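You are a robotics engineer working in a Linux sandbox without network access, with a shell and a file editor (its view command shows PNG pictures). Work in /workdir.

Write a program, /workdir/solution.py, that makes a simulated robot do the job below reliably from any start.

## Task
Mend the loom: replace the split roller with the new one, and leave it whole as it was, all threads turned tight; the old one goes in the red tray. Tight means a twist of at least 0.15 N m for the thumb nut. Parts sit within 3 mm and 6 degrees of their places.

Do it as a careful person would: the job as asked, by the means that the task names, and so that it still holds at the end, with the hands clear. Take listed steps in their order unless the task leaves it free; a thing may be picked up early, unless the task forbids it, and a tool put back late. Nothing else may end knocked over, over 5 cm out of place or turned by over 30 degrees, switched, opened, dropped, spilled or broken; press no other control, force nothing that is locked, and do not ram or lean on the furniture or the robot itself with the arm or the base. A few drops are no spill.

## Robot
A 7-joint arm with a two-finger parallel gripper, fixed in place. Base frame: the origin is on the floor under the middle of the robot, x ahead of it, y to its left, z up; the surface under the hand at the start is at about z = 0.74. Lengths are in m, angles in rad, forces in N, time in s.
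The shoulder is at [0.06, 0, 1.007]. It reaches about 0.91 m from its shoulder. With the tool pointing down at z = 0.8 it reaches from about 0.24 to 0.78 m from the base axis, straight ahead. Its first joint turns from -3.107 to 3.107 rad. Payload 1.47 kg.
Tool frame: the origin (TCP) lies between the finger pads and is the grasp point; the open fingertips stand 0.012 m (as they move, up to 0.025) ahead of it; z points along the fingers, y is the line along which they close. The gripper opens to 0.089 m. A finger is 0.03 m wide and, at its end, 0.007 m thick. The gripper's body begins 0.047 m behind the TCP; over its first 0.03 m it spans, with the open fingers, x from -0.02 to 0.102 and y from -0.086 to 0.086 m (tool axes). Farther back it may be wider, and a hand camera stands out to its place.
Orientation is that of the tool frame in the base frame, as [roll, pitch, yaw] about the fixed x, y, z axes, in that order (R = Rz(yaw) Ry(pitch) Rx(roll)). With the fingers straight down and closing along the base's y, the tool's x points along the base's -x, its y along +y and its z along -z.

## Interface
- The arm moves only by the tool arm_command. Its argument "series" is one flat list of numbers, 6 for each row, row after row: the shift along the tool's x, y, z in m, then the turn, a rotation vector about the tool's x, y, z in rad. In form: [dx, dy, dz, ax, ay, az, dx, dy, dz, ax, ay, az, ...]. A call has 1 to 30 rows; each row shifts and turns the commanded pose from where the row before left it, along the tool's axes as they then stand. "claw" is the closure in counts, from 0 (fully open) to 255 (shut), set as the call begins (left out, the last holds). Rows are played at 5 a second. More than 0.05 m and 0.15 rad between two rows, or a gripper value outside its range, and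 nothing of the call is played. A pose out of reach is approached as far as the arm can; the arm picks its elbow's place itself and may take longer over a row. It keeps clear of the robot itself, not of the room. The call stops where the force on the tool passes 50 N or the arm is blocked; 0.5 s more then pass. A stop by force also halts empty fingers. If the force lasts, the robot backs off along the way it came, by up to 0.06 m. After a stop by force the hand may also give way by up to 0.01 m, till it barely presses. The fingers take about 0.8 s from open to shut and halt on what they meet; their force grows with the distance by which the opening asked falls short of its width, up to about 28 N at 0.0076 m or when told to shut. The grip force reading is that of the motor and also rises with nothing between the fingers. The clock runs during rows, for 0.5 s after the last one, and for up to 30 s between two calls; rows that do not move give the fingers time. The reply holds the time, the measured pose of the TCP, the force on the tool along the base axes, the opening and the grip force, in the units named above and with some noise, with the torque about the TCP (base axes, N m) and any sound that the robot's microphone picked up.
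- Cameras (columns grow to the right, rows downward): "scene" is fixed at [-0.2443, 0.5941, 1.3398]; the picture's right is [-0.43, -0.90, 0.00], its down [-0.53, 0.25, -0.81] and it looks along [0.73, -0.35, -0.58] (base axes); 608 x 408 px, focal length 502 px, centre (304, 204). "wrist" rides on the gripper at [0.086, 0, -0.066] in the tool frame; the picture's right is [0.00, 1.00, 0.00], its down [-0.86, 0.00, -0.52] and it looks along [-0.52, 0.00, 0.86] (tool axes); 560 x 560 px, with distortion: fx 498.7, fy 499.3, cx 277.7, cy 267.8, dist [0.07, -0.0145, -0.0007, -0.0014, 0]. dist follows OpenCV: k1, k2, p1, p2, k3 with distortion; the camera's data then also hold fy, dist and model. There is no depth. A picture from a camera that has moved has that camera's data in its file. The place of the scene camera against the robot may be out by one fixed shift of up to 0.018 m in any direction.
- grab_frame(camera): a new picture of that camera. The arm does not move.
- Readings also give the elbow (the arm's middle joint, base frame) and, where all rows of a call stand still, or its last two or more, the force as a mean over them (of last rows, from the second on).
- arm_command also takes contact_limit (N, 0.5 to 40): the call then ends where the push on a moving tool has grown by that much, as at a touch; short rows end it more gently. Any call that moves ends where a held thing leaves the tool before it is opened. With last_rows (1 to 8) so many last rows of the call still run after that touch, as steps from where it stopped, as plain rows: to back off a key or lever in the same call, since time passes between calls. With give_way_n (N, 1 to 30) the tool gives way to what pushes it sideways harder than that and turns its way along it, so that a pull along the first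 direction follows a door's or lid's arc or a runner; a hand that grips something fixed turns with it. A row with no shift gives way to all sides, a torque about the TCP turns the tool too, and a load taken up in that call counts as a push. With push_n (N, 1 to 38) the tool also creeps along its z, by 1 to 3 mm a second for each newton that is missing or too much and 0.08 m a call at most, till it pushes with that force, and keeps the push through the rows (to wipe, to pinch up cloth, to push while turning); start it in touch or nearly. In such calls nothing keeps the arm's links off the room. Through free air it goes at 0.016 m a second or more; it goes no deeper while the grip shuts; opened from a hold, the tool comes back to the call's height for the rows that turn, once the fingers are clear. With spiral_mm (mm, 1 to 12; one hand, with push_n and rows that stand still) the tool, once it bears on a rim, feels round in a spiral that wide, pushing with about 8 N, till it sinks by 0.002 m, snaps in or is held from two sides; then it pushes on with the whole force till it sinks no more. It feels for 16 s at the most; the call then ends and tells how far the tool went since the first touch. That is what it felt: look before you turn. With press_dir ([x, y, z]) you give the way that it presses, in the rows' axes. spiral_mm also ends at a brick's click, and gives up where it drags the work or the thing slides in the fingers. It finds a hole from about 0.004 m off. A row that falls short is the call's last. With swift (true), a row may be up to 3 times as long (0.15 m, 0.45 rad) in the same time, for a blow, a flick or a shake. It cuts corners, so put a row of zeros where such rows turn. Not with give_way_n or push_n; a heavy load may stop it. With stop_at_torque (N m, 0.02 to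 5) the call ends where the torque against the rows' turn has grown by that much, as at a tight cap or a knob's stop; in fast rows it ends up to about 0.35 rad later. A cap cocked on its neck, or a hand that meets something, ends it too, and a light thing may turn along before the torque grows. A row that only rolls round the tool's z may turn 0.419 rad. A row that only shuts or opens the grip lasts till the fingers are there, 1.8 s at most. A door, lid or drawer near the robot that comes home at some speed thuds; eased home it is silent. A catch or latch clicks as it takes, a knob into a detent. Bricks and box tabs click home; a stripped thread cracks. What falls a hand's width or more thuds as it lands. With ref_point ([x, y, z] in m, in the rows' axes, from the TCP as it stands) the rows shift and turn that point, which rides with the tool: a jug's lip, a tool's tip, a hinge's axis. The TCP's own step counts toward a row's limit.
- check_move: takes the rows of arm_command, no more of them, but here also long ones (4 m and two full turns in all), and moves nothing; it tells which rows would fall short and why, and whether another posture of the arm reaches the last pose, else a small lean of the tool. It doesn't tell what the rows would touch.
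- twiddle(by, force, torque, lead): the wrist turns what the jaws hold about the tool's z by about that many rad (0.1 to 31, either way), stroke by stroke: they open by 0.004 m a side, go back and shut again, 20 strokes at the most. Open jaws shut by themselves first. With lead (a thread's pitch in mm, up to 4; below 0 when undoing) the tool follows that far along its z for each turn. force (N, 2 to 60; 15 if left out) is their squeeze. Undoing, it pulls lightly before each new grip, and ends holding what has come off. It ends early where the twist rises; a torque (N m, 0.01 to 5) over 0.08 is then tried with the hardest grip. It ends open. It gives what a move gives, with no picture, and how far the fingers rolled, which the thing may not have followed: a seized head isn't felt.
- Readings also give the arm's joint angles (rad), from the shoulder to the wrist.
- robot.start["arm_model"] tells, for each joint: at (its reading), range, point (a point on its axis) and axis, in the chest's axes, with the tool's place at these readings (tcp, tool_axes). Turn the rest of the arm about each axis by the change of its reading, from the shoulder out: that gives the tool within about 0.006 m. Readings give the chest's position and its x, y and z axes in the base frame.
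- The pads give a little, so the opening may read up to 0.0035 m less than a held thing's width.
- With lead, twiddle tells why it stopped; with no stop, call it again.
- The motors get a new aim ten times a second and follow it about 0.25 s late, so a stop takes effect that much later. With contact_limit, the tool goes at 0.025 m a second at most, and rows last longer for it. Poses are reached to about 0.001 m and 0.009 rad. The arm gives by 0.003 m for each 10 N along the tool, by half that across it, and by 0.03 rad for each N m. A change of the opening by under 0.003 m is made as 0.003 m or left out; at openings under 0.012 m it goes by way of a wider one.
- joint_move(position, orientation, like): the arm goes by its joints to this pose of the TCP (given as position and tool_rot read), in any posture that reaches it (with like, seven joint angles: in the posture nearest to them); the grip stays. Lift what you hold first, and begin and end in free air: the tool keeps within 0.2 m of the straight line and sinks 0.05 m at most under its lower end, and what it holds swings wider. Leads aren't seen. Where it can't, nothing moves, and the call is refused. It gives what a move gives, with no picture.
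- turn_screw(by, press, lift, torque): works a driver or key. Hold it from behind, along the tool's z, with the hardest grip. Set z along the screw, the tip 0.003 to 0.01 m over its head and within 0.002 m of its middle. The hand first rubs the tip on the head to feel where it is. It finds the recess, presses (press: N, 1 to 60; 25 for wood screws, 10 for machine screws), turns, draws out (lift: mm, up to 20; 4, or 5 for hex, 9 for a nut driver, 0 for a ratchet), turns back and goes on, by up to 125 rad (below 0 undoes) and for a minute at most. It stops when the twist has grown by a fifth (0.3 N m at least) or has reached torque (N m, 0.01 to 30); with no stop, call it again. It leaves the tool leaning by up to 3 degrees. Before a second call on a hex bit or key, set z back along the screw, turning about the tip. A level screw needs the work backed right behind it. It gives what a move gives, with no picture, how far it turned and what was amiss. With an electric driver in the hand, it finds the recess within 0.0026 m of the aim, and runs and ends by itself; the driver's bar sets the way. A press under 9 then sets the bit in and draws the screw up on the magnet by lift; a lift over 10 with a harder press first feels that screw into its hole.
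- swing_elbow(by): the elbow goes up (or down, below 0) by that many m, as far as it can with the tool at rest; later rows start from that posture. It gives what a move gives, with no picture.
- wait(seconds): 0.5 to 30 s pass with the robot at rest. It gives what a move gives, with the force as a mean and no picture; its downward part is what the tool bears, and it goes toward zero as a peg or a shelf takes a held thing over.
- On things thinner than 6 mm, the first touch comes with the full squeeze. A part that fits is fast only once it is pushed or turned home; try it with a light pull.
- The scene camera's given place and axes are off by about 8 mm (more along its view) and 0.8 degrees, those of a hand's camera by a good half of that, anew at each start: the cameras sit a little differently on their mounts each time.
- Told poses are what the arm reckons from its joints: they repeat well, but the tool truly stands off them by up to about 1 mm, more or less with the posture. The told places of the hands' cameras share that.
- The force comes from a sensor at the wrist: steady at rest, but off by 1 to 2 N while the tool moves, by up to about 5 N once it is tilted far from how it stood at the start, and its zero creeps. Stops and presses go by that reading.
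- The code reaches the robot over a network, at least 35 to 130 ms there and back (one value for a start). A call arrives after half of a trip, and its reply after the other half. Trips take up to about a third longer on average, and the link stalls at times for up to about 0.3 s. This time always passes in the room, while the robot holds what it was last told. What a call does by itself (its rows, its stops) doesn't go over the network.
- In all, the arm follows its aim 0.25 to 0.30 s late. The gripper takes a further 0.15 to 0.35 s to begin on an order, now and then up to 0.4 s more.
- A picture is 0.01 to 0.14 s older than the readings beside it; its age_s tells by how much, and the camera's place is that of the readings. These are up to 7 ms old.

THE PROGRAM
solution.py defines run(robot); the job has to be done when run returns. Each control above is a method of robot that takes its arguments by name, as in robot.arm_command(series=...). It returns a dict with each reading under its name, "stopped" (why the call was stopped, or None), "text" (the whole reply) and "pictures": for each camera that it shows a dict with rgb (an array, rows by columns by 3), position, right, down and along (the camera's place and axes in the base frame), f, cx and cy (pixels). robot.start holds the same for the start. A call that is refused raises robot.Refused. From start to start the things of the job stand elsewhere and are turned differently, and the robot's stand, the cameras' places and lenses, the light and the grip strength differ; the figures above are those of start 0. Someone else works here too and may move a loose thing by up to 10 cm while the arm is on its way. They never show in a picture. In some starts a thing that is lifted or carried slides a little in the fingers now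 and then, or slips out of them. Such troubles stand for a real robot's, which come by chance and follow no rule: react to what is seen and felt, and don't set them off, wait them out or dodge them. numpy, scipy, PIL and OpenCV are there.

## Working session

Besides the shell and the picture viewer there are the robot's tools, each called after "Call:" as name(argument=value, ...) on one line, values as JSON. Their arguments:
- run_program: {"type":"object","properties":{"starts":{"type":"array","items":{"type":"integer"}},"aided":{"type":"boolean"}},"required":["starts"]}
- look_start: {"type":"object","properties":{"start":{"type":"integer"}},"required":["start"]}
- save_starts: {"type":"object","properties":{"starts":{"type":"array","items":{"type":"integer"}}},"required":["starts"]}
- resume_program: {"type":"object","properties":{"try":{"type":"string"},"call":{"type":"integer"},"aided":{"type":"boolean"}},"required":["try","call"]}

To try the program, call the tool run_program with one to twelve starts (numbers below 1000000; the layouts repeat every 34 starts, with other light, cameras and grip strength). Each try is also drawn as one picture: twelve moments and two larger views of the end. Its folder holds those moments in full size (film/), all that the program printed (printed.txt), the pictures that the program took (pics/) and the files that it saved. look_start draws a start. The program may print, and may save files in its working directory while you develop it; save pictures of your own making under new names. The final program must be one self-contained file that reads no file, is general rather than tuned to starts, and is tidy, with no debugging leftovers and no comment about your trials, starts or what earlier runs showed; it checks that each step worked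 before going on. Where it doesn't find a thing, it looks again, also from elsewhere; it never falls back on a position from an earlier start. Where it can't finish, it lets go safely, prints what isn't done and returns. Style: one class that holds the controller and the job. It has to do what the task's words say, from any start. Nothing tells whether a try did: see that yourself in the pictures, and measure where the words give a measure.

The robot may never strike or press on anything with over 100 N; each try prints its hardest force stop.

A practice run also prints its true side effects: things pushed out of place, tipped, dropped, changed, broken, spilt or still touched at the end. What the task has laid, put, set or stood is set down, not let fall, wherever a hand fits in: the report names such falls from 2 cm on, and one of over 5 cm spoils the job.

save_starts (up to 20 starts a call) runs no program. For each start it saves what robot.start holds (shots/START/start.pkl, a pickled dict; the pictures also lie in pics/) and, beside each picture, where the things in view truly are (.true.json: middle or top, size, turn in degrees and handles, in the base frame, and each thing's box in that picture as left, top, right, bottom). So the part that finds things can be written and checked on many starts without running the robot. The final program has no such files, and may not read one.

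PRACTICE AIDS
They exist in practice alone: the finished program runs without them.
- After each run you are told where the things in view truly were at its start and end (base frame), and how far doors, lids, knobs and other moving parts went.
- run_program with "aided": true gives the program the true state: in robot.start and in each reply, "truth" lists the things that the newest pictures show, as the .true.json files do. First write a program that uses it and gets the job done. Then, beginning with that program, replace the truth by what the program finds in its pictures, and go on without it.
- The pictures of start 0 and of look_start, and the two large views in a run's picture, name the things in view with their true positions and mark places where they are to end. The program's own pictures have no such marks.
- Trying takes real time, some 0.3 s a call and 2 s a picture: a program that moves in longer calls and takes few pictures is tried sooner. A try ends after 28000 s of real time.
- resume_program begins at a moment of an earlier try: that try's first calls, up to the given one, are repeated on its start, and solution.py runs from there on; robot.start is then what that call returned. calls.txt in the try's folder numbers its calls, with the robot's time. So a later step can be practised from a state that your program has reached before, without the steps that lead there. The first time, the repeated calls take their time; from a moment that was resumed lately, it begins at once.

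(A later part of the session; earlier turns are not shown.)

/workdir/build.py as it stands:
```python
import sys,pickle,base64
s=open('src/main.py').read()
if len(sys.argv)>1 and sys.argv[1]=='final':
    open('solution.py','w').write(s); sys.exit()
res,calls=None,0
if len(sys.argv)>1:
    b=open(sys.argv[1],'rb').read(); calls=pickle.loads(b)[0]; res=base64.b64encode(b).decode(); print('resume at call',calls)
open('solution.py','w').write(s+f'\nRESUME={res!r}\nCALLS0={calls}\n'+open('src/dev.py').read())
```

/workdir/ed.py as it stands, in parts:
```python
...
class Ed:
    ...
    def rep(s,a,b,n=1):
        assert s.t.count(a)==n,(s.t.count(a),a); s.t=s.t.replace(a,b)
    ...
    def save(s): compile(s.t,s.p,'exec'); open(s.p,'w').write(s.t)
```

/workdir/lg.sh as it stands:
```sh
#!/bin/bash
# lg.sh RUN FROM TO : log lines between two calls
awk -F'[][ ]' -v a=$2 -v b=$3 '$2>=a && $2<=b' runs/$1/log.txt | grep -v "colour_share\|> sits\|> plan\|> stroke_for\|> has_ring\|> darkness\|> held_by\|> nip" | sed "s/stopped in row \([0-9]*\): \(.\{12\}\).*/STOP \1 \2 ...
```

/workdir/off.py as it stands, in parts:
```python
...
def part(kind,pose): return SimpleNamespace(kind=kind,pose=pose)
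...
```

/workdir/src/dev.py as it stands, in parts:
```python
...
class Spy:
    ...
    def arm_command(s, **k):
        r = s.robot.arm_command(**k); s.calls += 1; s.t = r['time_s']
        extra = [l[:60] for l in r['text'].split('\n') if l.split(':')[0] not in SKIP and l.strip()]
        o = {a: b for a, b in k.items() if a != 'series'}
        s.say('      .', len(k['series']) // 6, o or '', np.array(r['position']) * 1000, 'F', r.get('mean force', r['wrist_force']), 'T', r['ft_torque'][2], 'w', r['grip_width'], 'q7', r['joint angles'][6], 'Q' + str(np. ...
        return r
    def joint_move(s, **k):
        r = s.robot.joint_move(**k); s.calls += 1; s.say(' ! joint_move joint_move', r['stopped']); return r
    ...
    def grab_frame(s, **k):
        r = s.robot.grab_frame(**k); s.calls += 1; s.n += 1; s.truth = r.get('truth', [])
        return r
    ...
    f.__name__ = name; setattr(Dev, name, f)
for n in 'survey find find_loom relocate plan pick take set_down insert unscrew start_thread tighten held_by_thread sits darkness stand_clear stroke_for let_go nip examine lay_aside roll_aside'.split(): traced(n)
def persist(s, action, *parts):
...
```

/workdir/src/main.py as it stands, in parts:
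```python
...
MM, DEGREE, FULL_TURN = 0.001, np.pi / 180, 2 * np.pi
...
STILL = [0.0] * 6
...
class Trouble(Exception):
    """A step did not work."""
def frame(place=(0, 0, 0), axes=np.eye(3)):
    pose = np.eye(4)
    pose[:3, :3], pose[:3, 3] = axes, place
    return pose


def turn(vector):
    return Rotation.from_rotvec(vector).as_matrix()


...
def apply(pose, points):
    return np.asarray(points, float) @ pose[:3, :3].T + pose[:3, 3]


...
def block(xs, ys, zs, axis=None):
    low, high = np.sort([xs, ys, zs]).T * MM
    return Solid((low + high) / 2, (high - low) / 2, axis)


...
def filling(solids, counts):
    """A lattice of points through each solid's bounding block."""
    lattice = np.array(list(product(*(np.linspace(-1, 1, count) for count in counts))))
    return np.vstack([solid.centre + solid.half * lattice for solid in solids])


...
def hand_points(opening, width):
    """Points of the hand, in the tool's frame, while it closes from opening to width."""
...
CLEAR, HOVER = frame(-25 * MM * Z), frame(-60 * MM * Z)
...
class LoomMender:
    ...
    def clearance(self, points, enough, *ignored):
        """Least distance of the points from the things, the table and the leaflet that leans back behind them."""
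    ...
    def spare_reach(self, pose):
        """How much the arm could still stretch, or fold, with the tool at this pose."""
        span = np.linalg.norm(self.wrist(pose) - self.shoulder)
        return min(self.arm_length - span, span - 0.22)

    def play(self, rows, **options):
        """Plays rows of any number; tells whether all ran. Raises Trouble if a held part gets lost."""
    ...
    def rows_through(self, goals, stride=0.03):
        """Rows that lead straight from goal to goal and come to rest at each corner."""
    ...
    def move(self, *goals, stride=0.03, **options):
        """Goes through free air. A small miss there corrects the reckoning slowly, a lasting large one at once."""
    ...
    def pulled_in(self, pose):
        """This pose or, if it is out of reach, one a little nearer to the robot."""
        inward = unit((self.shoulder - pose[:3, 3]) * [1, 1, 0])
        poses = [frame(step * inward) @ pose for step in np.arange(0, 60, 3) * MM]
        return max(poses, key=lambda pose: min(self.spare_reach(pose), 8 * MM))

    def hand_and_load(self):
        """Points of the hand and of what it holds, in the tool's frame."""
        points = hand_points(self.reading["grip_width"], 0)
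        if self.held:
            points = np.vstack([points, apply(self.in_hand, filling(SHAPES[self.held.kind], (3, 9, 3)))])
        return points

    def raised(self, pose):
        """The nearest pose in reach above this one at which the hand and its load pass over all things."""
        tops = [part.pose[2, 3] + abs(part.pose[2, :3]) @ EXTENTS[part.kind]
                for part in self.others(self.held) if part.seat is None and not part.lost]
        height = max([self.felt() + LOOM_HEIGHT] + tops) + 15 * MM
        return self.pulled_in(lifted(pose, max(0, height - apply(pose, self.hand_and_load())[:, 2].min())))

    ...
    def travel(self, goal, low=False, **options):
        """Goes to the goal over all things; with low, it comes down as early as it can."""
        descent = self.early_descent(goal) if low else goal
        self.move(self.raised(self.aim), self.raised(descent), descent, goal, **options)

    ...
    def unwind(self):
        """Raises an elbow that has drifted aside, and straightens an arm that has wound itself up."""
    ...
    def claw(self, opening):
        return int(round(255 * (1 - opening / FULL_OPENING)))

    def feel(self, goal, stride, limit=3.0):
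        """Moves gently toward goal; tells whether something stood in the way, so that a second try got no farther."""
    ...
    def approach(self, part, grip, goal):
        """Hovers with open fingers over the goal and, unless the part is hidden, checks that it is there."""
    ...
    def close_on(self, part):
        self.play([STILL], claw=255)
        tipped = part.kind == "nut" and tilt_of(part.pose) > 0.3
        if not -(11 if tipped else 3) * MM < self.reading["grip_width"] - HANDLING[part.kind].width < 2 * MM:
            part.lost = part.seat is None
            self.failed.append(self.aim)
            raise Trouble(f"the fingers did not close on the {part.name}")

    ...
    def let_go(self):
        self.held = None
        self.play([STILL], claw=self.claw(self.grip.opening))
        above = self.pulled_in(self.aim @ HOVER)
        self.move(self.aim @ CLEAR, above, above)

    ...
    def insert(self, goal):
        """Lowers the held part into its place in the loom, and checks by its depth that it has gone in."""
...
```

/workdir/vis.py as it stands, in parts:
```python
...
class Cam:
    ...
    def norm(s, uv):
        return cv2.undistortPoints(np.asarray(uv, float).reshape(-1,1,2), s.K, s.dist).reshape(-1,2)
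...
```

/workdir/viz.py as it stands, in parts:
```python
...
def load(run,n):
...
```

View /workdir/o.png

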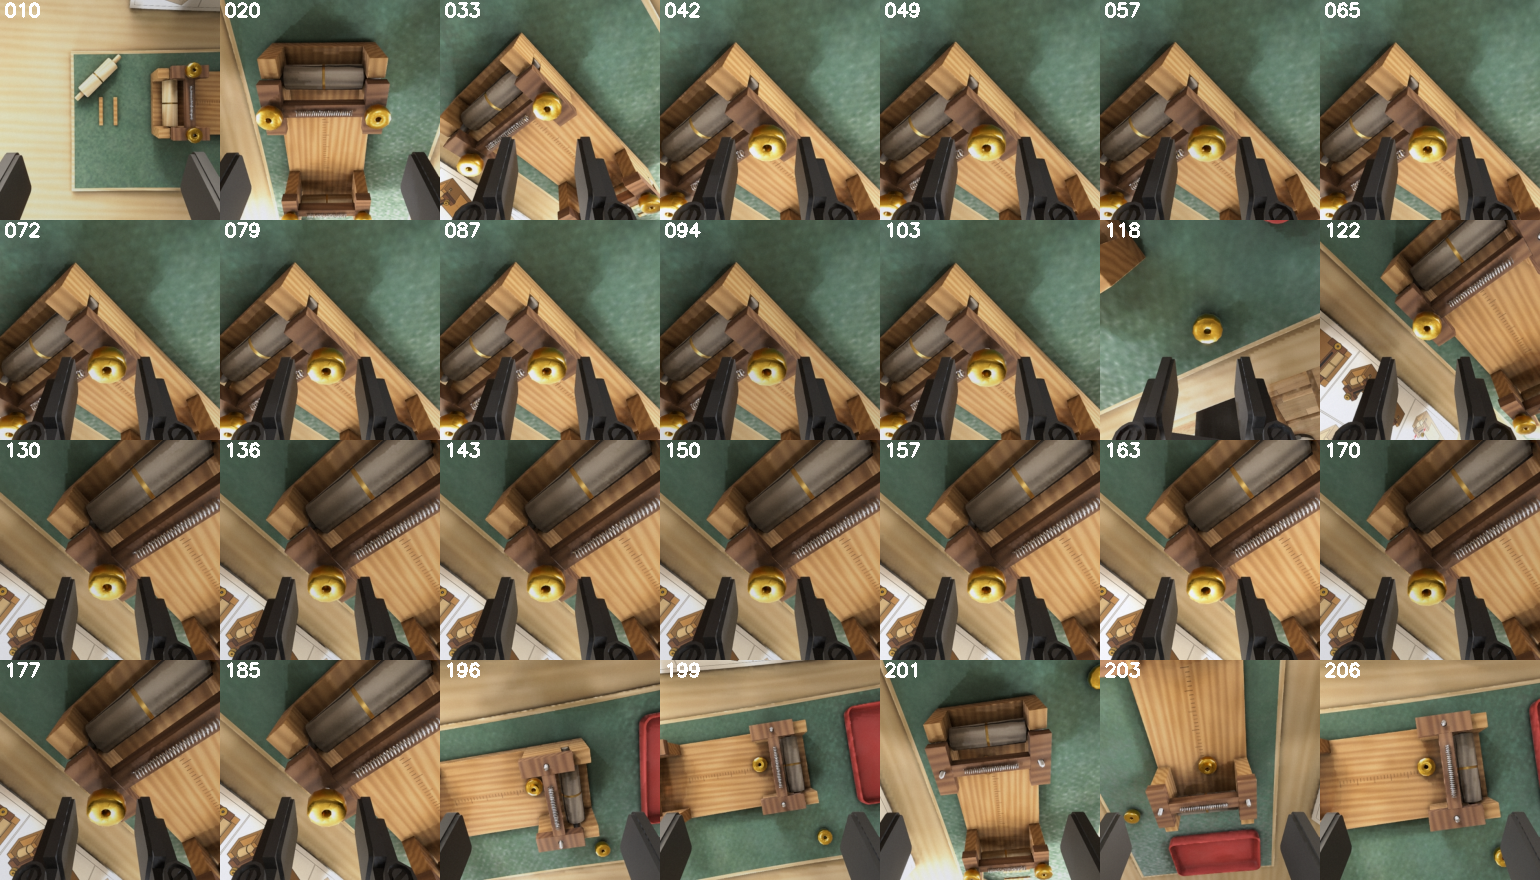

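View /workdir/runs/045_start209/film.png

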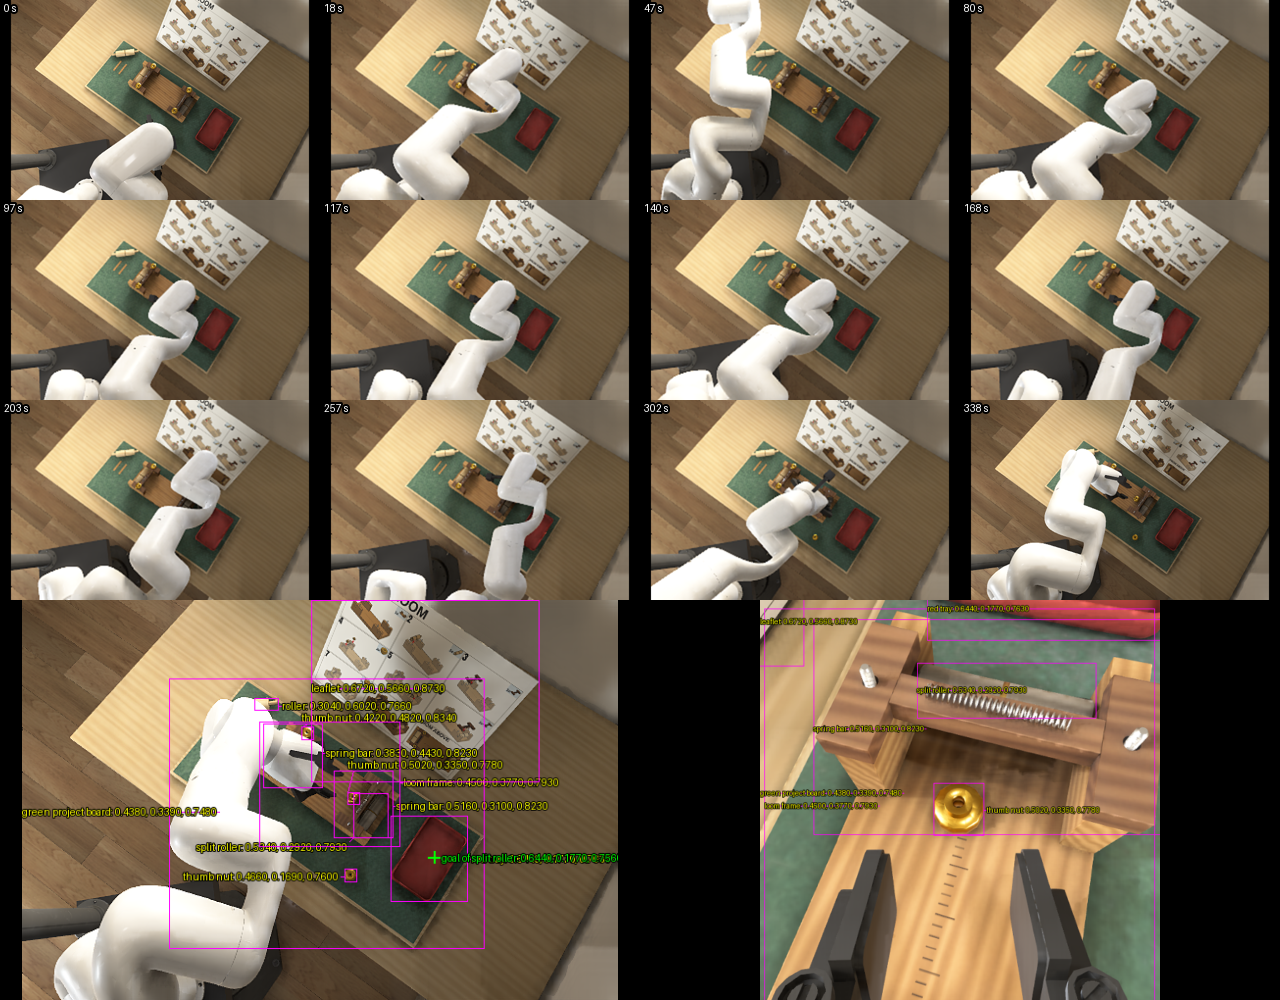

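```bash
cd /workdir && cat mkres.py; ls runs/045_start209/film; cat > solution.py <<'E'
import numpy as np
def run(robot):
    import json
    print(robot.start['arm_model'])
    robot.arm_command(series=[0,0,0,0,0,0],claw=140)
    r=robot.joint_move(position=[0.25,0.36,1.0],orientation=[np.pi,0,1.12],like=[0.9,0.2,0,1.6,0,1.3,0])
    robot.grab_frame(camera='scene'); print(r['position'],r['tool_rot'])
    r=robot.joint_move(position=[0.25,0.36,1.0],orientation=[np.pi,0,-0.45],like=[0.9,0.2,0,1.6,0,1.3,0])
    robot.grab_frame(camera='scene'); print(r['position'],r['tool_rot'])
    r=robot.joint_move(position=[0.25,0.36,1.0],orientation=[np.pi,0,2.69],like=[0.9,0.2,0,1.6,0,1.3,0])
    robot.grab_frame(camera='scene'); print(r['position'],r['tool_rot'])
E
```

```text
import sys,pickle,os
import numpy as np
calls,count,st=pickle.load(open(sys.argv[1],'rb'))
stop=None
exec(sys.argv[2] if len(sys.argv)>2 else '')
st['stop_after']=stop
pickle.dump((calls,count,st),open('res.pkl','wb'))
os.system('python build.py res.pkl')
00_0s.png
01_18s.png
02_47s.png
03_80s.png
04_97s.png
05_117s.png
06_140s.png
07_168s.png
08_203s.png
09_257s.png
10_302s.png
11_338s.png
```

Call:
run_program(starts=[0], aided=true)

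```text
start 0: the program ran to its end; ended at 11 s after 7 calls; force stops 0; side effects: none; picture: runs/046_start0/film.png
truly, at the start (base frame, m): roller middle [0.364, 0.463, 0.793], turned 45.0 degrees; spring bar middle [0.383, 0.445, 0.823], turned -45.0 degrees; roller middle [0.212, 0.455, 0.766], turned -89.0 degrees; spring bar middle [0.515, 0.312, 0.823], turned -45.0 degrees; thumb nut middle [0.344, 0.406, 0.834], turned -45.0 degrees; thumb nut middle [0.421, 0.484, 0.834], turned -45.0 degrees; thumb nut middle [0.477, 0.273, 0.834], turned -45.0 degrees; thumb nut middle [0.554, 0.351, 0.834], turned -45.0 degrees; split roller middle [0.534, 0.294, 0.793], turned 45.0 degrees; scrap tray top [0.643, 0.177, 0.756], turned -45.0 degrees; loom frame middle [0.449, 0.378, 0.793], turned -45.0 degrees; green project board middle [0.438, 0.339, 0.748], turned -45.0 degrees; leaflet middle [0.695, 0.491, 0.873], turned -39.0 degrees; red tray middle [0.643, 0.177, 0.763], turned -45.0 degrees
truly, at the end (base frame, m): roller middle [0.364, 0.463, 0.793], turned 45.0 degrees; spring bar middle [0.383, 0.445, 0.823], turned -45.0 degrees; roller middle [0.212, 0.455, 0.766], turned -89.0 degrees; spring bar middle [0.515, 0.312, 0.823], turned -45.0 degrees; thumb nut middle [0.344, 0.406, 0.834], turned -45.0 degrees; thumb nut middle [0.421, 0.484, 0.834], turned -45.0 degrees; thumb nut middle [0.477, 0.273, 0.834], turned -45.0 degrees; thumb nut middle [0.554, 0.351, 0.834], turned -45.0 degrees; split roller middle [0.534, 0.294, 0.793], turned 45.0 degrees; scrap tray top [0.643, 0.177, 0.756], turned -45.0 degrees; loom frame middle [0.449, 0.378, 0.793], turned -45.0 degrees; green project board middle [0.438, 0.339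, 0.748], turned -45.0 degrees
{'at': [0.71157, 0.02985, 0.03316, 1.72508, -0.00279, 1.38474, -2.39721], 'range': [[-3.05433, 3.05433], [-2.02458, 2.05949], [-3.05433, 3.05433], [-0.05236, 3.15905], [-3.05433, 3.05433], [-1.65806, 3.10669], [-3.05433, 3.05433]], 'point': [[0.06, 0.0, 0.0], [0.06, 0.0, 0.0], [0.0666, 0.0057, 0.2929], [0.1052, 0.0413, 0.2913], [0.3633, 0.2791, 0.3047], [0.3633, 0.2791, 0.3047], [0.4194, 0.3306, 0.2079]], 'axis': [[0.0, 0.0, 1.0], [-0.653, 0.7573, 0.0], [0.0226, 0.0195, 0.9996], [-0.6777, 0.7353, 0.001], [0.7228, 0.6664, -0.1832], [-0.6781, 0.735, -0.0018], [0.0025, -0.0001, -1.0]], 'slides': [False, False, False, False, False, False, False], 'tcp': [0.4197, 0.3306, 0.0581], 'tool_axes': [[-1.0, -0.0009, -0.0025], [-0.0009, 1.0, -0.0001], [0.0025, -0.0001, -1.0]]}
[0.25, 0.36, 0.9996] [3.141, 0.002, 1.12]
[0.2501, 0.3605, 0.9997] [3.138, -0.002, -0.452]
[0.2505, 0.3601, 0.9999] [-3.14, 0.004, 2.688]
```

```bash
cd /workdir && ls runs/046_start0/pics && cat > handview.py <<'E'
import json,cv2,glob,numpy as np,sys
sys.path.insert(0,'src')
import main as m
from scipy.spatial.transform import Rotation as R
fs=sorted(glob.glob('runs/046_start0/pics/*_scene.json'))[1:]
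fs=[f for f in fs if 'true' not in f]
poses=[([0.25, 0.36, 0.9996],[3.141, 0.002, 1.12]),([0.2501, 0.3605, 0.9997],[3.138, -0.002, -0.452]),([0.2505, 0.3601, 0.9999],[-3.14, 0.004, 2.688])]
out=[]
for f,(p,r) in zip(fs[-3:],poses):
    j=json.load(open(f)); im=cv2.imread(f[:-4]+'png'); S=3
    im=cv2.resize(im,None,fx=S,fy=S,interpolation=cv2.INTER_CUBIC)
    T=m.frame(p,R.from_euler('xyz',r).as_matrix()); A=np.array([j['right'],j['down'],j['along']])
    def pr(P):
        l=(m.apply(T,P)-j['position'])@A.T
        return (l[:,:2]/l[:,2:]*j['f']+[j['cx'],j['cy']]+0.5)*S
    pts=pr(m.hand_points(0.04,0.025))
    for q in pts: cv2.circle(im,tuple(int(v) for v in q),1,(0,0,255),-1)
    for q in pr(np.array([[-0.054,0.013,-0.079]])): cv2.circle(im,tuple(int(v) for v in q),4,(255,0,0),-1)
    c=pr(np.array([[0,0,-0.09]]))[0].astype(int)
    im=cv2.copyMakeBorder(im,500,500,500,500,0); c+=500
    out.append(im[c[1]-350:c[1]+350,c[0]-280:c[0]+280])
cv2.imwrite('o.png',np.hstack(out))
E
python handview.py
```

```text
000_scene.json
000_scene.png
000_wrist.json
000_wrist.png
003_scene.json
003_scene.png
005_scene.json
005_scene.png
007_scene.json
007_scene.png
```

View /workdir/o.png

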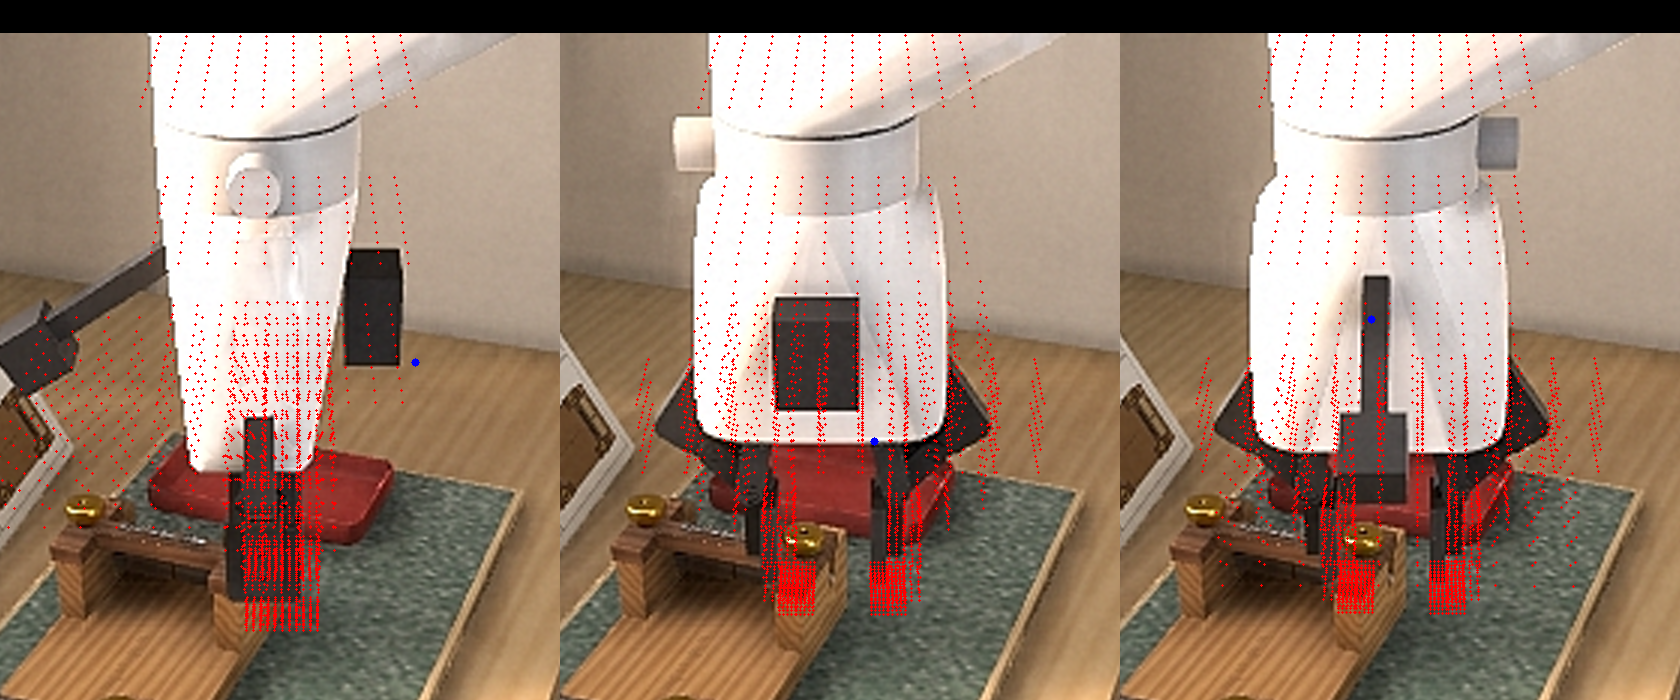

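```bash
cd /workdir && cat ed.py | head -30; cat > e44.py <<'E'
from ed import Ed
e=Ed()
e.rep('''    body = [block((-20, 102), (-front, front), (-77, -47)), block((-20, 20), (-links, links), (-77, -47)),
            block((-45, 45), (-45, 45), (-250, -90))]
''','''    palm = [block((-20, 102), (-front, front), (-77, -47)), block((-20, 20), (-links, links), (-77, -47))]
    back = [block((-57, -20), (-20, 20), (-130, -70)), block((-40, 40), (-52, 52), (-130, -77)),
            block((-48, 48), (-56, 56), (-230, -130))]
''')
e.rep('''    return np.vstack([filling(tips, (11, 5, 3)), filling(opened[2:], (5, 3, 4)), filling(body, (10, 10, 4))])
''','''    return np.vstack([filling(tips, (11, 5, 3)), filling(opened[2:], (5, 3, 4)),
                      filling(palm, (10, 10, 4)), filling(back, (7, 8, 7))])
''')
e.rep('''        room = self.clearance(np.vstack([apply(tool, points), apply(tool @ HOVER, points)]), 5 * MM, part)
''','''        way_in = np.vstack([apply(pose, points) for pose in (tool, tool @ CLEAR, tool @ HOVER)])
        room = self.clearance(way_in, 5 * MM, part)
''')
e.rep('''        self.grip = grip
        self.travel(self.pulled_in(goal @ HOVER), claw=self.claw(grip.opening))
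''','''        self.travel(self.pulled_in(goal @ HOVER), claw=self.claw(grip.opening))
        self.grip = grip
''')
e.rep('''            self.failed.append(goal)
''','')
e.rep('''            self.failed.append(self.aim)
''','')
e.rep('''        """Grips a part as planned and lifts it clear."""
''','''        """Grips a part as planned and lifts it clear; till the fingers are on it, the grip counts as failed."""
''')
e.rep('''        self.approach(part, grip, planned @ grip.pose)
''','''        self.failed.append(planned @ grip.pose)
        self.approach(part, grip, planned @ grip.pose)
''')
e.rep('''        self.close_on(part)
        entry =''','''        self.close_on(part)
        self.failed.pop()
        entry =''')
e.rep('''        self.held = None
        self.play([STILL], claw=self.claw(self.grip.opening))
        above =''','''        opening, self.held, self.grip = self.grip.opening, None, None
        self.play([STILL], claw=self.claw(opening))
        above =''')
e.rep('''            self.let_go()
        self.unwind()
        self.move(self.raised(self.aim))
''','''            self.let_go()
        self.grip = None
        self.play(self.rows_through([self.raised(self.aim)]))
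        self.unwind()
        self.move(self.raised(self.aim))
''')
e.save()
E
python e44.py && diff src/main_v8.py src/main.py; grep -n "self.grip\b" src/main.py
```

```text
import re
class Ed:
    def __init__(s,p='src/main.py'): s.p=p; s.t=open(p).read()
    def rep(s,a,b,n=1):
        assert s.t.count(a)==n,(s.t.count(a),a); s.t=s.t.replace(a,b)
    def fn(s,name,new):
        m=re.search(r'\n    def '+name+r'\(.*?(?=\n\n    def |\n\n    # ---|\n\n\n)',s.t,re.S); assert m,name
        s.t=s.t[:m.start()]+('\n'+new.strip('\n') if new.strip() else '')+s.t[m.end()+(0 if new.strip() else 1):]
    def save(s): compile(s.t,s.p,'exec'); open(s.p,'w').write(s.t)
212,213c212,214
<     body = [block((-20, 102), (-front, front), (-77, -47)), block((-20, 20), (-links, links), (-77, -47)),
<             block((-45, 45), (-45, 45), (-250, -90))]
---
>     palm = [block((-20, 102), (-front, front), (-77, -47)), block((-20, 20), (-links, links), (-77, -47))]
>     back = [block((-57, -20), (-20, 20), (-130, -70)), block((-40, 40), (-52, 52), (-130, -77)),
>             block((-48, 48), (-56, 56), (-230, -130))]
216c217,218
<     return np.vstack([filling(tips, (11, 5, 3)), filling(opened[2:], (5, 3, 4)), filling(body, (10, 10, 4))])
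---
>     return np.vstack([filling(tips, (11, 5, 3)), filling(opened[2:], (5, 3, 4)),
>                       filling(palm, (10, 10, 4)), filling(back, (7, 8, 7))])
976c978,979
<         room = self.clearance(np.vstack([apply(tool, points), apply(tool @ HOVER, points)]), 5 * MM, part)
---
>         way_in = np.vstack([apply(pose, points) for pose in (tool, tool @ CLEAR, tool @ HOVER)])
>         room = self.clearance(way_in, 5 * MM, part)
1073d1075
<         self.grip = grip
1074a1077
>         self.grip = grip
1085d1087
<             self.failed.append(goal)
1093d1094
<             self.failed.append(self.aim)
1105c1106
<         """Grips a part as planned and lifts it clear."""
---
>         """Grips a part as planned and lifts it clear; till the fingers are on it, the grip counts as failed."""
1110a1112
>         self.failed.append(planned @ grip.pose)
1114a1117
>         self.failed.pop()
1177,1178c1180,1181
<         self.held = None
<         self.play([STILL], claw=self.claw(self.grip.opening))
---
>         opening, self.held, self.grip = self.grip.opening, None, None
>         self.play([STILL], claw=self.claw(opening))
1455a1459,1460
>         self.grip = None
>         self.play(self.rows_through([self.raised(self.aim)]))
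296:        self.held = self.in_hand = self.grip = self.stud = None
1077:        self.grip = grip
1099:        seen = row_of(self.grip.pose @ inverse(self.tool()) @ part.pose)
1100:        self.in_hand = inverse(self.grip.pose) @ pose_of(seen * [0, 1, 1, 1, 0, 0])
1169:        goal = self.easiest(self.held, self.grip._replace(pose=inverse(self.in_hand)), goals)[1]
1180:        opening, self.held, self.grip = self.grip.opening, None, None
1245:        leans = abs(self.grip.pose[2, 2]) < 0.9999
1248:        return [row_of(inverse(self.grip.pose) @ screw @ self.grip.pose)] * count
1275:        self.play([STILL], claw=self.claw(self.grip.opening))
1276:        up = np.r_[12 * MM * self.grip.pose[2, :3], 0, 0, 0]
1281:        self.grip = self.nut_grip(pitch, self.rise(nut))
1282:        self.move(self.nut_pose(np.r_[self.stud, nut.pose[2, 3]], roll) @ self.grip.pose, stride=6 * MM)
1302:                self.held, self.in_hand, nut.seat = nut, inverse(self.grip.pose), None
1457:        elif self.grip and self.aim[2, 3] < self.felt() + LOOM_HEIGHT + 30 * MM:
1459:        self.grip = None
```

```bash
cd /workdir && ls *.py | tr '\n' ' '; grep -n "STEP" runs/044_start209/log.txt | head -4; cat > r209.py <<'E'
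import pickle,os,sys,numpy as np
sys.path.insert(0,'src')
calls,count,st=pickle.load(open('runs/044_start209/state3.pkl','rb'))
for k,n in st['nuts'].items(): print(k,n.pose[:3,3],n.seat is not None)
end=st['end']
for (e,s),n in st['nuts'].items():
    if e==end and n.seat is None: n.pose[:2,3]=[0.466,0.169]
    elif e==end: n.seat=None; n.lost=True; n.pose[:3,3]=[0.53,0.34,0.88]
st['stop_after']=3
pickle.dump((163,count,st),open('res.pkl','wb'))
os.system('python build.py res.pkl')
E
python r209.py
```

```text
base.py build.py drift.py drops.py dump.py e36.py e37.py e38.py e39.py e40.py e41.py e42.py e43.py e44.py ed.py ex1.py ex2.py ex3.py ex4.py ex5.py ex6.py ex7.py ex8.py ex9.py handview.py m1.py mkres.py mkres2.py off.py rep.py sc.py show.py solution.py t1.py t10.py t11.py t12.py t13.py t14.py t15.py t16.py t17.py t2.py t3.py t4.py t5.py t6.py t7.py t8.py t9.py tab.py tidy1.py tidy2.py tidy3.py tidy4.py tidy5.py tidy6.py tidy7.py tidy8.py turnstat.py vis.py viz.py wid.py 1:[0 0s] STEP 1 survey
42:[22 51s] STEP 2 take_off thumb nut
137:[95 185s] STEP 3 take_off thumb nut
233:[169 309s] STEP 4 take_off spring bar
resume at call 163
(-1, -1) [0.34316847 0.4050648  0.82544285] True
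(-1, 1) [0.42115582 0.48264039 0.82544285] True
(1, -1) [0.46501013 0.16892285 0.75152671] False
(1, 1) [0.55373956 0.34935291 0.82544285] True
```

Call:
resume_program(try="043_start209", call=163, aided=true)

```text
start 209: the program crashed; ended at 297 s after 0 calls; force stops 0; side effects: none; picture: runs/047_start209/film.png
truly, at the start (base frame, m): roller middle [0.364, 0.463, 0.793], turned 45.0 degrees; spring bar middle [0.383, 0.445, 0.823], turned -45.0 degrees; roller middle [0.304, 0.602, 0.766], turned -1.0 degrees; spring bar middle [0.515, 0.312, 0.823], turned -45.0 degrees; thumb nut middle [0.344, 0.406, 0.834], turned -45.0 degrees; thumb nut middle [0.421, 0.484, 0.834], turned -45.0 degrees; thumb nut middle [0.477, 0.273, 0.834], turned -45.0 degrees; thumb nut middle [0.554, 0.351, 0.834], turned -45.0 degrees; split roller middle [0.534, 0.294, 0.793], turned 45.0 degrees; scrap tray top [0.643, 0.177, 0.756], turned -45.0 degrees; green project board middle [0.438, 0.339, 0.748], turned -45.0 degrees; loom frame middle [0.449, 0.378, 0.793], turned -45.0 degrees; red tray middle [0.643, 0.177, 0.763], turned -45.0 degrees
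truly, at the end (base frame, m): roller middle [0.365, 0.462, 0.793], turned 45.0 degrees; spring bar middle [0.383, 0.443, 0.823], turned -45.0 degrees; roller middle [0.304, 0.602, 0.766], turned -1.0 degrees; spring bar middle [0.516, 0.31, 0.823], turned -45.0 degrees; thumb nut middle [0.344, 0.405, 0.834], turned -45.0 degrees; thumb nut middle [0.422, 0.482, 0.834], turned -45.0 degrees; thumb nut middle [0.466, 0.169, 0.76], turned 53.0 degrees; thumb nut middle [0.502, 0.335, 0.778], turned -11.0 degrees; split roller middle [0.534, 0.292, 0.793], turned 45.0 degrees; scrap tray top [0.644, 0.177, 0.756], turned -45.0 degrees; loom frame middle [0.45, 0.377, 0.793], turned -45.0 degrees; green project board middle [0.438, 0.339, 0.748], turned -45.0 degrees; red tray middle [0.644, 0.177, 0.763], turned -45.0 degrees; leaflet middle [0.672, 0.566, 0.873], turned -49.0 degrees
Traceback (most recent call last):
  File "solution.py", line 1591, in run
    d = Dev(Spy(robot))
  File "solution.py", line 285, in __init__
    self.mount = inverse(self.aim) @ self.told_camera(robot.start["pictures"]["wrist"])
                                                      ~~~~~~~~~~~~~~~~~~~~~~~^^^^^^^^^
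KeyError: 'wrist'
```

```bash
cd /workdir && sed -i 's/(163,count/(165,count/' r209.py && python r209.py | head -1
```

```text
resume at call 165Exception ignored on flushing sys.stdout:
BrokenPipeError: [Errno 32] Broken pipe
```

Call:
resume_program(try="043_start209", call=165, aided=true)

```text
start 209: the program ran to its end; ended at 427 s after 51 calls; force stops 0; side effects: none; picture: runs/048_start209/film.png
truly, at the start (base frame, m): roller middle [0.364, 0.463, 0.793], turned 45.0 degrees; spring bar middle [0.383, 0.445, 0.823], turned -45.0 degrees; roller middle [0.304, 0.602, 0.766], turned -1.0 degrees; spring bar middle [0.515, 0.312, 0.823], turned -45.0 degrees; thumb nut middle [0.344, 0.406, 0.834], turned -45.0 degrees; thumb nut middle [0.421, 0.484, 0.834], turned -45.0 degrees; thumb nut middle [0.477, 0.273, 0.834], turned -45.0 degrees; thumb nut middle [0.554, 0.351, 0.834], turned -45.0 degrees; split roller middle [0.534, 0.294, 0.793], turned 45.0 degrees; scrap tray top [0.643, 0.177, 0.756], turned -45.0 degrees; green project board middle [0.438, 0.339, 0.748], turned -45.0 degrees; loom frame middle [0.449, 0.378, 0.793], turned -45.0 degrees; red tray middle [0.643, 0.177, 0.763], turned -45.0 degrees
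truly, at the end (base frame, m): roller middle [0.365, 0.462, 0.793], turned 45.0 degrees; spring bar middle [0.383, 0.443, 0.823], turned -45.0 degrees; roller middle [0.304, 0.602, 0.766], turned -1.0 degrees; spring bar middle [0.521, 0.307, 0.835], turned -39.0 degrees; thumb nut middle [0.344, 0.405, 0.834], turned -45.0 degrees; thumb nut middle [0.422, 0.482, 0.834], turned -45.0 degrees; thumb nut middle [0.466, 0.169, 0.76], turned 53.0 degrees; thumb nut middle [0.408, 0.222, 0.76], turned -90.0 degrees; split roller middle [0.534, 0.292, 0.793], turned 45.0 degrees; scrap tray top [0.644, 0.177, 0.756], turned -45.0 degrees; green project board middle [0.438, 0.339, 0.748], turned -45.0 degrees; loom frame middle [0.45, 0.377, 0.793], turned -45.0 degrees; red tray middle [0.644, 0.177, 0.763], turned -45.0 degrees
Trying again: the thumb nut slipped out of the fingers.
Trying again: the thumb nut slipped out of the fingers.
The loom is mended.
```

```bash
cd /workdir && ./lg.sh 048_start209 0 999 200; ls runs/048_start209
```

```text
[165 0s] STEP 3 take_off thumb nut
[165 0s] > relocate thumb nut
[166 301s] . 3 {'claw': 0} [555.7 349.9 956.7] F [-0.02, 0.44, 0.39] T 0.0 w 0.0889 q7 0.037 
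[167 301s] snap 1
[167 301s] fit [1] frame 7 0.58 moved [ 1.7 -0.2 0. 0. 0. 0.1] err [-0.5 -1.1 -0. ]
[167 301s] fit [1] nut 1 0.13 moved [ 1.2 -1.7 0.5 7.6 -0. 0. ] err [52.4 11. 61.9]
[167 301s] = sits False
[167 301s] > find thumb nut
[168 303s] . 5 {'claw': 0} [ 497.2 314.9 1009.6] F [-0.32, 0.11, 0.5] T -0.02 w 0.0889 q7 -0.035 
[169 303s] snap 2
[169 303s] recognise [2] thumb nut ('at', array([503. , 334.5, 769.5]), 'tilt', 0.0, 'err', array([ 1. , -0.5, -0.5])) cpu 2.2
[169 303s] > examine thumb nut
[170 309s] . 17 {'claw': 0} [533.8 291.8 945.5] F [-0.12, 0.26, 0.31] T 0.01 w 0.0889 q7 1.499 
[171 309s] snap 3
[172 315s] . 25 {'claw': 0} [471.5 376.8 945.7] F [-0.07, 0.28, 0.22] T 0.0 w 0.0889 q7 -1.342 
[173 315s] snap 4
[174 319s] . 18 {'claw': 0} [471.1 309.9 948.4] F [-0.06, 0.39, 0.37] T -0.03 w 0.0889 q7 -0.126 
[175 319s] snap 5
[175 319s] recognise [3, 4, 5] thumb nut ('at', array([502.6, 334.4, 785.1]), 'tilt', 180.0, 'err', array([ 0.6, -0.6, -0.9])) cpu 11.3
[175 319s] = examine True
[175 319s] > lay_aside thumb nut
[175 319s] plan 8.01 [ 0. -11.2 -13. -0. 2823.6 -1377.2] 0.041 spin 0.0 cpu 1.4
[175 319s] > take thumb nut
[176 337s] . 20 {'claw': 137} [451.6 363.1 834.7] F [0.06, 0.4, 0.08] T -0.01 w 0.0409 q7 2.421 Q[ 0.5 0.6 0.6 2. -1.3 1.3 2.4] 
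[177 337s] snap 6
[177 337s] fit [6] nut 1 0.57 moved [-0.2 -0.1 -0. 0. -0. -0. ] err [ 0.4 -0.5 -0.9]
[178 338s] . 2 [474.9 349.2 812.8] F [0.1, 0.2, 0.4] T -0.03 w 0.0409 q7 2.435 Q[ 0.5 0.6 0.6 2. -1.4 1.3 2.4] 
[179 340s] . 9 {'cl': 3.0} [493. 340.2 797.5] F [-0.1, 0.4, 0.4] T -0.03 w 0.0409 q7 2.442 Q[ 0.5 0.6 0.6 2. -1.4 1.2 2.4] 
[180 341s] . 1 {'claw': 255} [493.1 340.3 797.8] F [-0.1, 0.41, 0.38] T -0.04 w 0.0241 q7 2.433 Q[ 0.5 0.6 0.6 2. -1.4 1.2 2.4] 
[181 342s] . 3 {'cl': 5} [493. 340. 805.5] F [-0.3, 0.5, -0.3] T -0.03 w 0.0241 q7 2.421 Q[ 0.5 0.6 0.6 2. -1.4 1.2 2.4] 
[181 342s] > set_down
[182 349s] . 30 [399.3 244.6 886.9] F [-0.1, 0.5, 0.1] T -0.02 w 0.0 q7 -1.119 ['heard: thud', 'STOP 28 the held thi
[182 349s] ! set_down the thumb nut slipped out of the fingers
[182 349s] ! lay_aside the thumb nut slipped out of the fingers
[182 349s] > stand_clear
[183 350s] . 1 [399.3 244.6 886.9] F [-0.07, 0.4, 0.46] T 0.0 w 0.0 q7 -1.117 
[184 350s] swing_elbow None [399.3 244.5 886.9] Q[-0. -0.1 0.8 2.4 -0.5 0.9 -1.1] 0.8000000000000114 time_s: 350.7 | position: [0.3993, 0.2445, 0.8869] | tool_rot: [3.074, 0.403, 2.215] | wrist_force:
[185 352s] . 1 [399.3 244.6 886.9] F [-0.1, 0.39, 0.46] T -0.01 w 0.0 q7 -1.117 
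[186 352s] swing_elbow None [399.3 244.5 886.9] Q[-0. -0.1 0.8 2.4 -0.5 0.9 -1.1] 0.8000000000000114 time_s: 352.3 | position: [0.3993, 0.2445, 0.8869] | tool_rot: [3.074, 0.403, 2.215] | wrist_force:
[186 352s] > relocate thumb nut
[187 356s] . 17 {'claw': 0} [556.6 348.6 957.1] F [-0.11, 0.72, 0.26] T -0.02 w 0.0886 q7 0.175 
[188 356s] snap 7
[188 356s] fit [7] frame 7 0.4 moved [0.1 0.1 0. 0. 0. 1. ] err [-0.4 -1.1 -0. ]
[188 356s] fit [7] nut 1 0.12 moved [ 1.9 -1.2 0.3 5.3 0. 0. ] err [ 133.4 -136.1 5.8]
[188 356s] = sits False
[188 356s] > find thumb nut
[189 359s] . 10 {'claw': 0} [ 372.9 213.8 1010.2] F [-0.55, 0.24, 0.34] T -0.01 w 0.0886 q7 -0.4 
[190 359s] snap 8
[190 359s] recognise [8] thumb nut ('at', array([431.6, 218.5, 751.5]), 'tilt', 0.0, 'err', array([-0.4, -0.5, -0.5])) cpu 2.3
[190 359s] > examine thumb nut
[191 366s] . 18 {'claw': 0} [457.8 172.3 928.3] F [-0.22, 0.41, 0.21] T 0.01 w 0.0886 q7 1.347 Q[-0.6 -0.1 1. 2.2 0.1 1. 1.3] 
[192 366s] snap 9
[193 371s] . 25 {'claw': 0} [404.7 264.9 927.5] F [0.03, 0.48, 0.43] T 0.01 w 0.0886 q7 -1.508 
[194 371s] snap 10
[195 375s] . 17 {'claw': 0} [408.9 204.4 934.1] F [-0.22, 0.48, 0.36] T -0.04 w 0.0886 q7 -0.564 
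[196 375s] snap 11
[196 375s] recognise [9, 10, 11] thumb nut ('at', array([431.8, 218.8, 767.1]), 'tilt', 180.0, 'err', array([-0.2, -0.2, -0.9])) cpu 11.7
[196 375s] = examine True
[196 375s] > lay_aside thumb nut
[197 375s] swing_elbow None [408.8 204.6 934. ] Q[ 0.1 -0.5 0.4 2.7 0.5 0.4 -0.3] 12.900000000000034 time_s: 388.1 | position: [0.4088, 0.2046, 0.934] | tool_rot: [3.14, -0.468, 0.534] | wrist_force: 
[197 375s] plan 7.07 [ 0. -9.4 -12.5 3002. 0. 0. ] 0.041 spin -0.0 cpu 0.7
[197 375s] > take thumb nut
[198 394s] . 23 {'claw': 137} [432. 200.9 838.5] F [0.0, 0.65, 0.11] T 0.0 w 0.0416 q7 1.874 
[199 394s] snap 12
[199 394s] fit [12] nut 1 0.68 moved [ 0.5 -0.5 -0. 0. -0. -0. ] err [ 0.2 0.4 -0.9]
[200 395s] . 2 [432. 206.9 804.2] F [-0.2, 0.6, 0.5] T 0.0 w 0.0416 q7 2.023 
[201 397s] . 9 {'cl': 3.0} [432.5 210.4 779.5] F [-0.5, 0.7, 0.4] T 0.0 w 0.0416 q7 2.112 
[202 399s] . 1 {'claw': 255} [432.6 210.4 779.7] F [-0.28, 0.62, 0.62] T 0.0 w 0.0259 q7 2.112 
[203 400s] . 3 {'cl': 5} [432.3 209.9 787.9] F [0.1, 0.5, 0.0] T 0.01 w 0.0259 q7 2.084 
[203 400s] > set_down
[204 402s] . 29 [431.7 209.1 884.9] F [-0.3, 0.7, 0.6] T 0.0 w 0.0 q7 1.894 ['STOP 5 the held thi
[204 402s] ! set_down the thumb nut slipped out of the fingers
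[204 402s] ! lay_aside the thumb nut slipped out of the fingers
[204 402s] > stand_clear
[205 403s] . 1 [431.8 209. 885. ] F [-0.2, 0.71, 0.41] T 0.01 w 0.0 q7 1.894 
[206 404s] . 1 [431.8 209.1 884.9] F [-0.2, 0.76, 0.44] T 0.01 w 0.0 q7 1.894 
[206 404s] > relocate thumb nut
[207 408s] . 19 {'claw': 0} [557.2 349.1 957.4] F [-0.12, 0.5, 0.44] T -0.02 w 0.0889 q7 0.077 
[208 408s] snap 13
[208 408s] fit [13] frame 7 0.4 moved [-0.2 0.1 0. 0. 0. -0.4] err [-0.4 -1. -0. ]
[208 408s] fit [13] nut 1 0.12 moved [ 1.5 -2. 0.6 8. 0. 0. ] err [ 132.4 -136.3 6.1]
[208 408s] = sits False
[208 408s] > find thumb nut
[209 411s] . 10 {'claw': 0} [ 397.6 197.2 1010. ] F [-0.49, 0.26, 0.56] T -0.04 w 0.0889 q7 -0.157 
[210 411s] snap 14
[210 411s] recognise [14] thumb nut ('at', array([408. , 221. , 751.5]), 'tilt', 0.0, 'err', array([ 0. , -1. , -0.5])) cpu 2.1
[210 411s] > examine thumb nut
[211 417s] . 17 {'claw': 0} [435.8 176.2 927.8] F [-0.3, 0.48, 0.45] T 0.0 w 0.0889 q7 1.372 
[212 417s] snap 15
[213 422s] . 25 {'claw': 0} [380.4 266.3 928. ] F [-0.3, 0.4, 0.5] T 0.0 w 0.0889 q7 -1.492 
[214 422s] snap 16
[215 426s] . 17 {'claw': 0} [391.6 209.4 934.5] F [-0.2, 0.5, 0.6] T -0.03 w 0.0889 q7 -0.333 
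[216 426s] snap 17
[216 426s] recognise [15, 16, 17] thumb nut ('at', array([407.8, 221.1, 751.5]), 'tilt', 0.0, 'err', array([-0.2, -0.9, -0.5])) cpu 13.1
[216 426s] = examine True
[216 426s] > lay_aside thumb nut
[216 426s] END
calls.txt
film
film.png
log.txt
pics
printed.txt
solution.py
state3.pkl
v001.pkl
v002.pkl
v003.pkl
v004.pkl
v005.pkl
v006.pkl
v007.pkl
v008.pkl
v009.pkl
v010.pkl
v011.pkl
v012.pkl
v013.pkl
v014.pkl
v015.pkl
v016.pkl
v017.pkl
```

```bash
cd /workdir && cat > e45.py <<'E'
from ed import Ed
e=Ed()
e.rep('''            raise Trouble(f"the {part.name} does not come up")
''','''            raise Trouble(f"the {part.name} does not come up")
        self.draw_out()

    def draw_out(self):
        """Shifts the hand sideways, if need be, till nothing hangs over it or its load."""
        def merit(shift):
            way = [shift / 2] + [shift + height * MM * Z for height in range(0, 50, 12)]
            room = self.clearance(np.vstack([points + step for step in way]), 3 * MM, self.held)
            return min(room, self.spare_reach(frame(shift) @ self.aim)) - np.linalg.norm(shift) / 20

        points = apply(self.aim, self.hand_and_load())
        shifts = [size * MM * turn(yaw * DEGREE * Z)[0] for size in (10, 20, 35) for yaw in range(0, 360, 30)]
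        if merit(np.zeros(3)) < MM:
            self.feel(frame(max([np.zeros(3)] + shifts, key=merit)) @ self.aim, 4 * MM)
''')
e.save()
E
python e45.py && sed -i "s/lay_aside roll_aside'/lay_aside roll_aside draw_out'/" src/dev.py && python r209.py >/dev/null; grep -n "def feel" -A12 src/main.py
```

```text
750:    def feel(self, goal, stride, limit=3.0):
751-        """Moves gently toward goal; tells whether something stood in the way, so that a second try got no farther."""
752-        way = unit(goal[:3, 3] - self.aim[:3, 3])
753-        for _ in range(5):
754-            before = self.tool()
755-            if self.play(self.rows_through([goal], stride), contact_limit=limit):
756-                return False
757-            if (self.tool() - before)[:3, 3] @ way < 0.4 * MM:
758-                break
759-        return True
760-
761-    def look(self, target, range_=0.42, yaw=None, tilt=CAMERA_TILT):
762-        """Aims the camera at a point, with the hand leaning as little as the reach allows, and takes a picture."""
```

Call:
resume_program(try="043_start209", call=165, aided=true)

```text
start 209: the program ran to its end; ended at 383 s after 33 calls; force stops 0; side effects: none; picture: runs/049_start209/film.png
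truly, at the start (base frame, m): roller middle [0.364, 0.463, 0.793], turned 45.0 degrees; spring bar middle [0.383, 0.445, 0.823], turned -45.0 degrees; roller middle [0.304, 0.602, 0.766], turned -1.0 degrees; spring bar middle [0.515, 0.312, 0.823], turned -45.0 degrees; thumb nut middle [0.344, 0.406, 0.834], turned -45.0 degrees; thumb nut middle [0.421, 0.484, 0.834], turned -45.0 degrees; thumb nut middle [0.477, 0.273, 0.834], turned -45.0 degrees; thumb nut middle [0.554, 0.351, 0.834], turned -45.0 degrees; split roller middle [0.534, 0.294, 0.793], turned 45.0 degrees; scrap tray top [0.643, 0.177, 0.756], turned -45.0 degrees; green project board middle [0.438, 0.339, 0.748], turned -45.0 degrees; loom frame middle [0.449, 0.378, 0.793], turned -45.0 degrees; red tray middle [0.643, 0.177, 0.763], turned -45.0 degrees
truly, at the end (base frame, m): roller middle [0.365, 0.462, 0.793], turned 45.0 degrees; spring bar middle [0.383, 0.443, 0.823], turned -45.0 degrees; roller middle [0.304, 0.602, 0.766], turned -1.0 degrees; spring bar middle [0.516, 0.31, 0.823], turned -45.0 degrees; thumb nut middle [0.344, 0.405, 0.834], turned -45.0 degrees; thumb nut middle [0.422, 0.482, 0.834], turned -45.0 degrees; thumb nut middle [0.466, 0.169, 0.76], turned 53.0 degrees; thumb nut middle [0.392, 0.242, 0.76], turned -68.0 degrees; split roller middle [0.534, 0.292, 0.793], turned 45.0 degrees; scrap tray top [0.644, 0.177, 0.756], turned -45.0 degrees; green project board middle [0.438, 0.339, 0.748], turned -45.0 degrees; loom frame middle [0.45, 0.377, 0.793], turned -45.0 degrees; red tray middle [0.644, 0.177, 0.763], turned -45.0 degrees
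The loom is mended.
```

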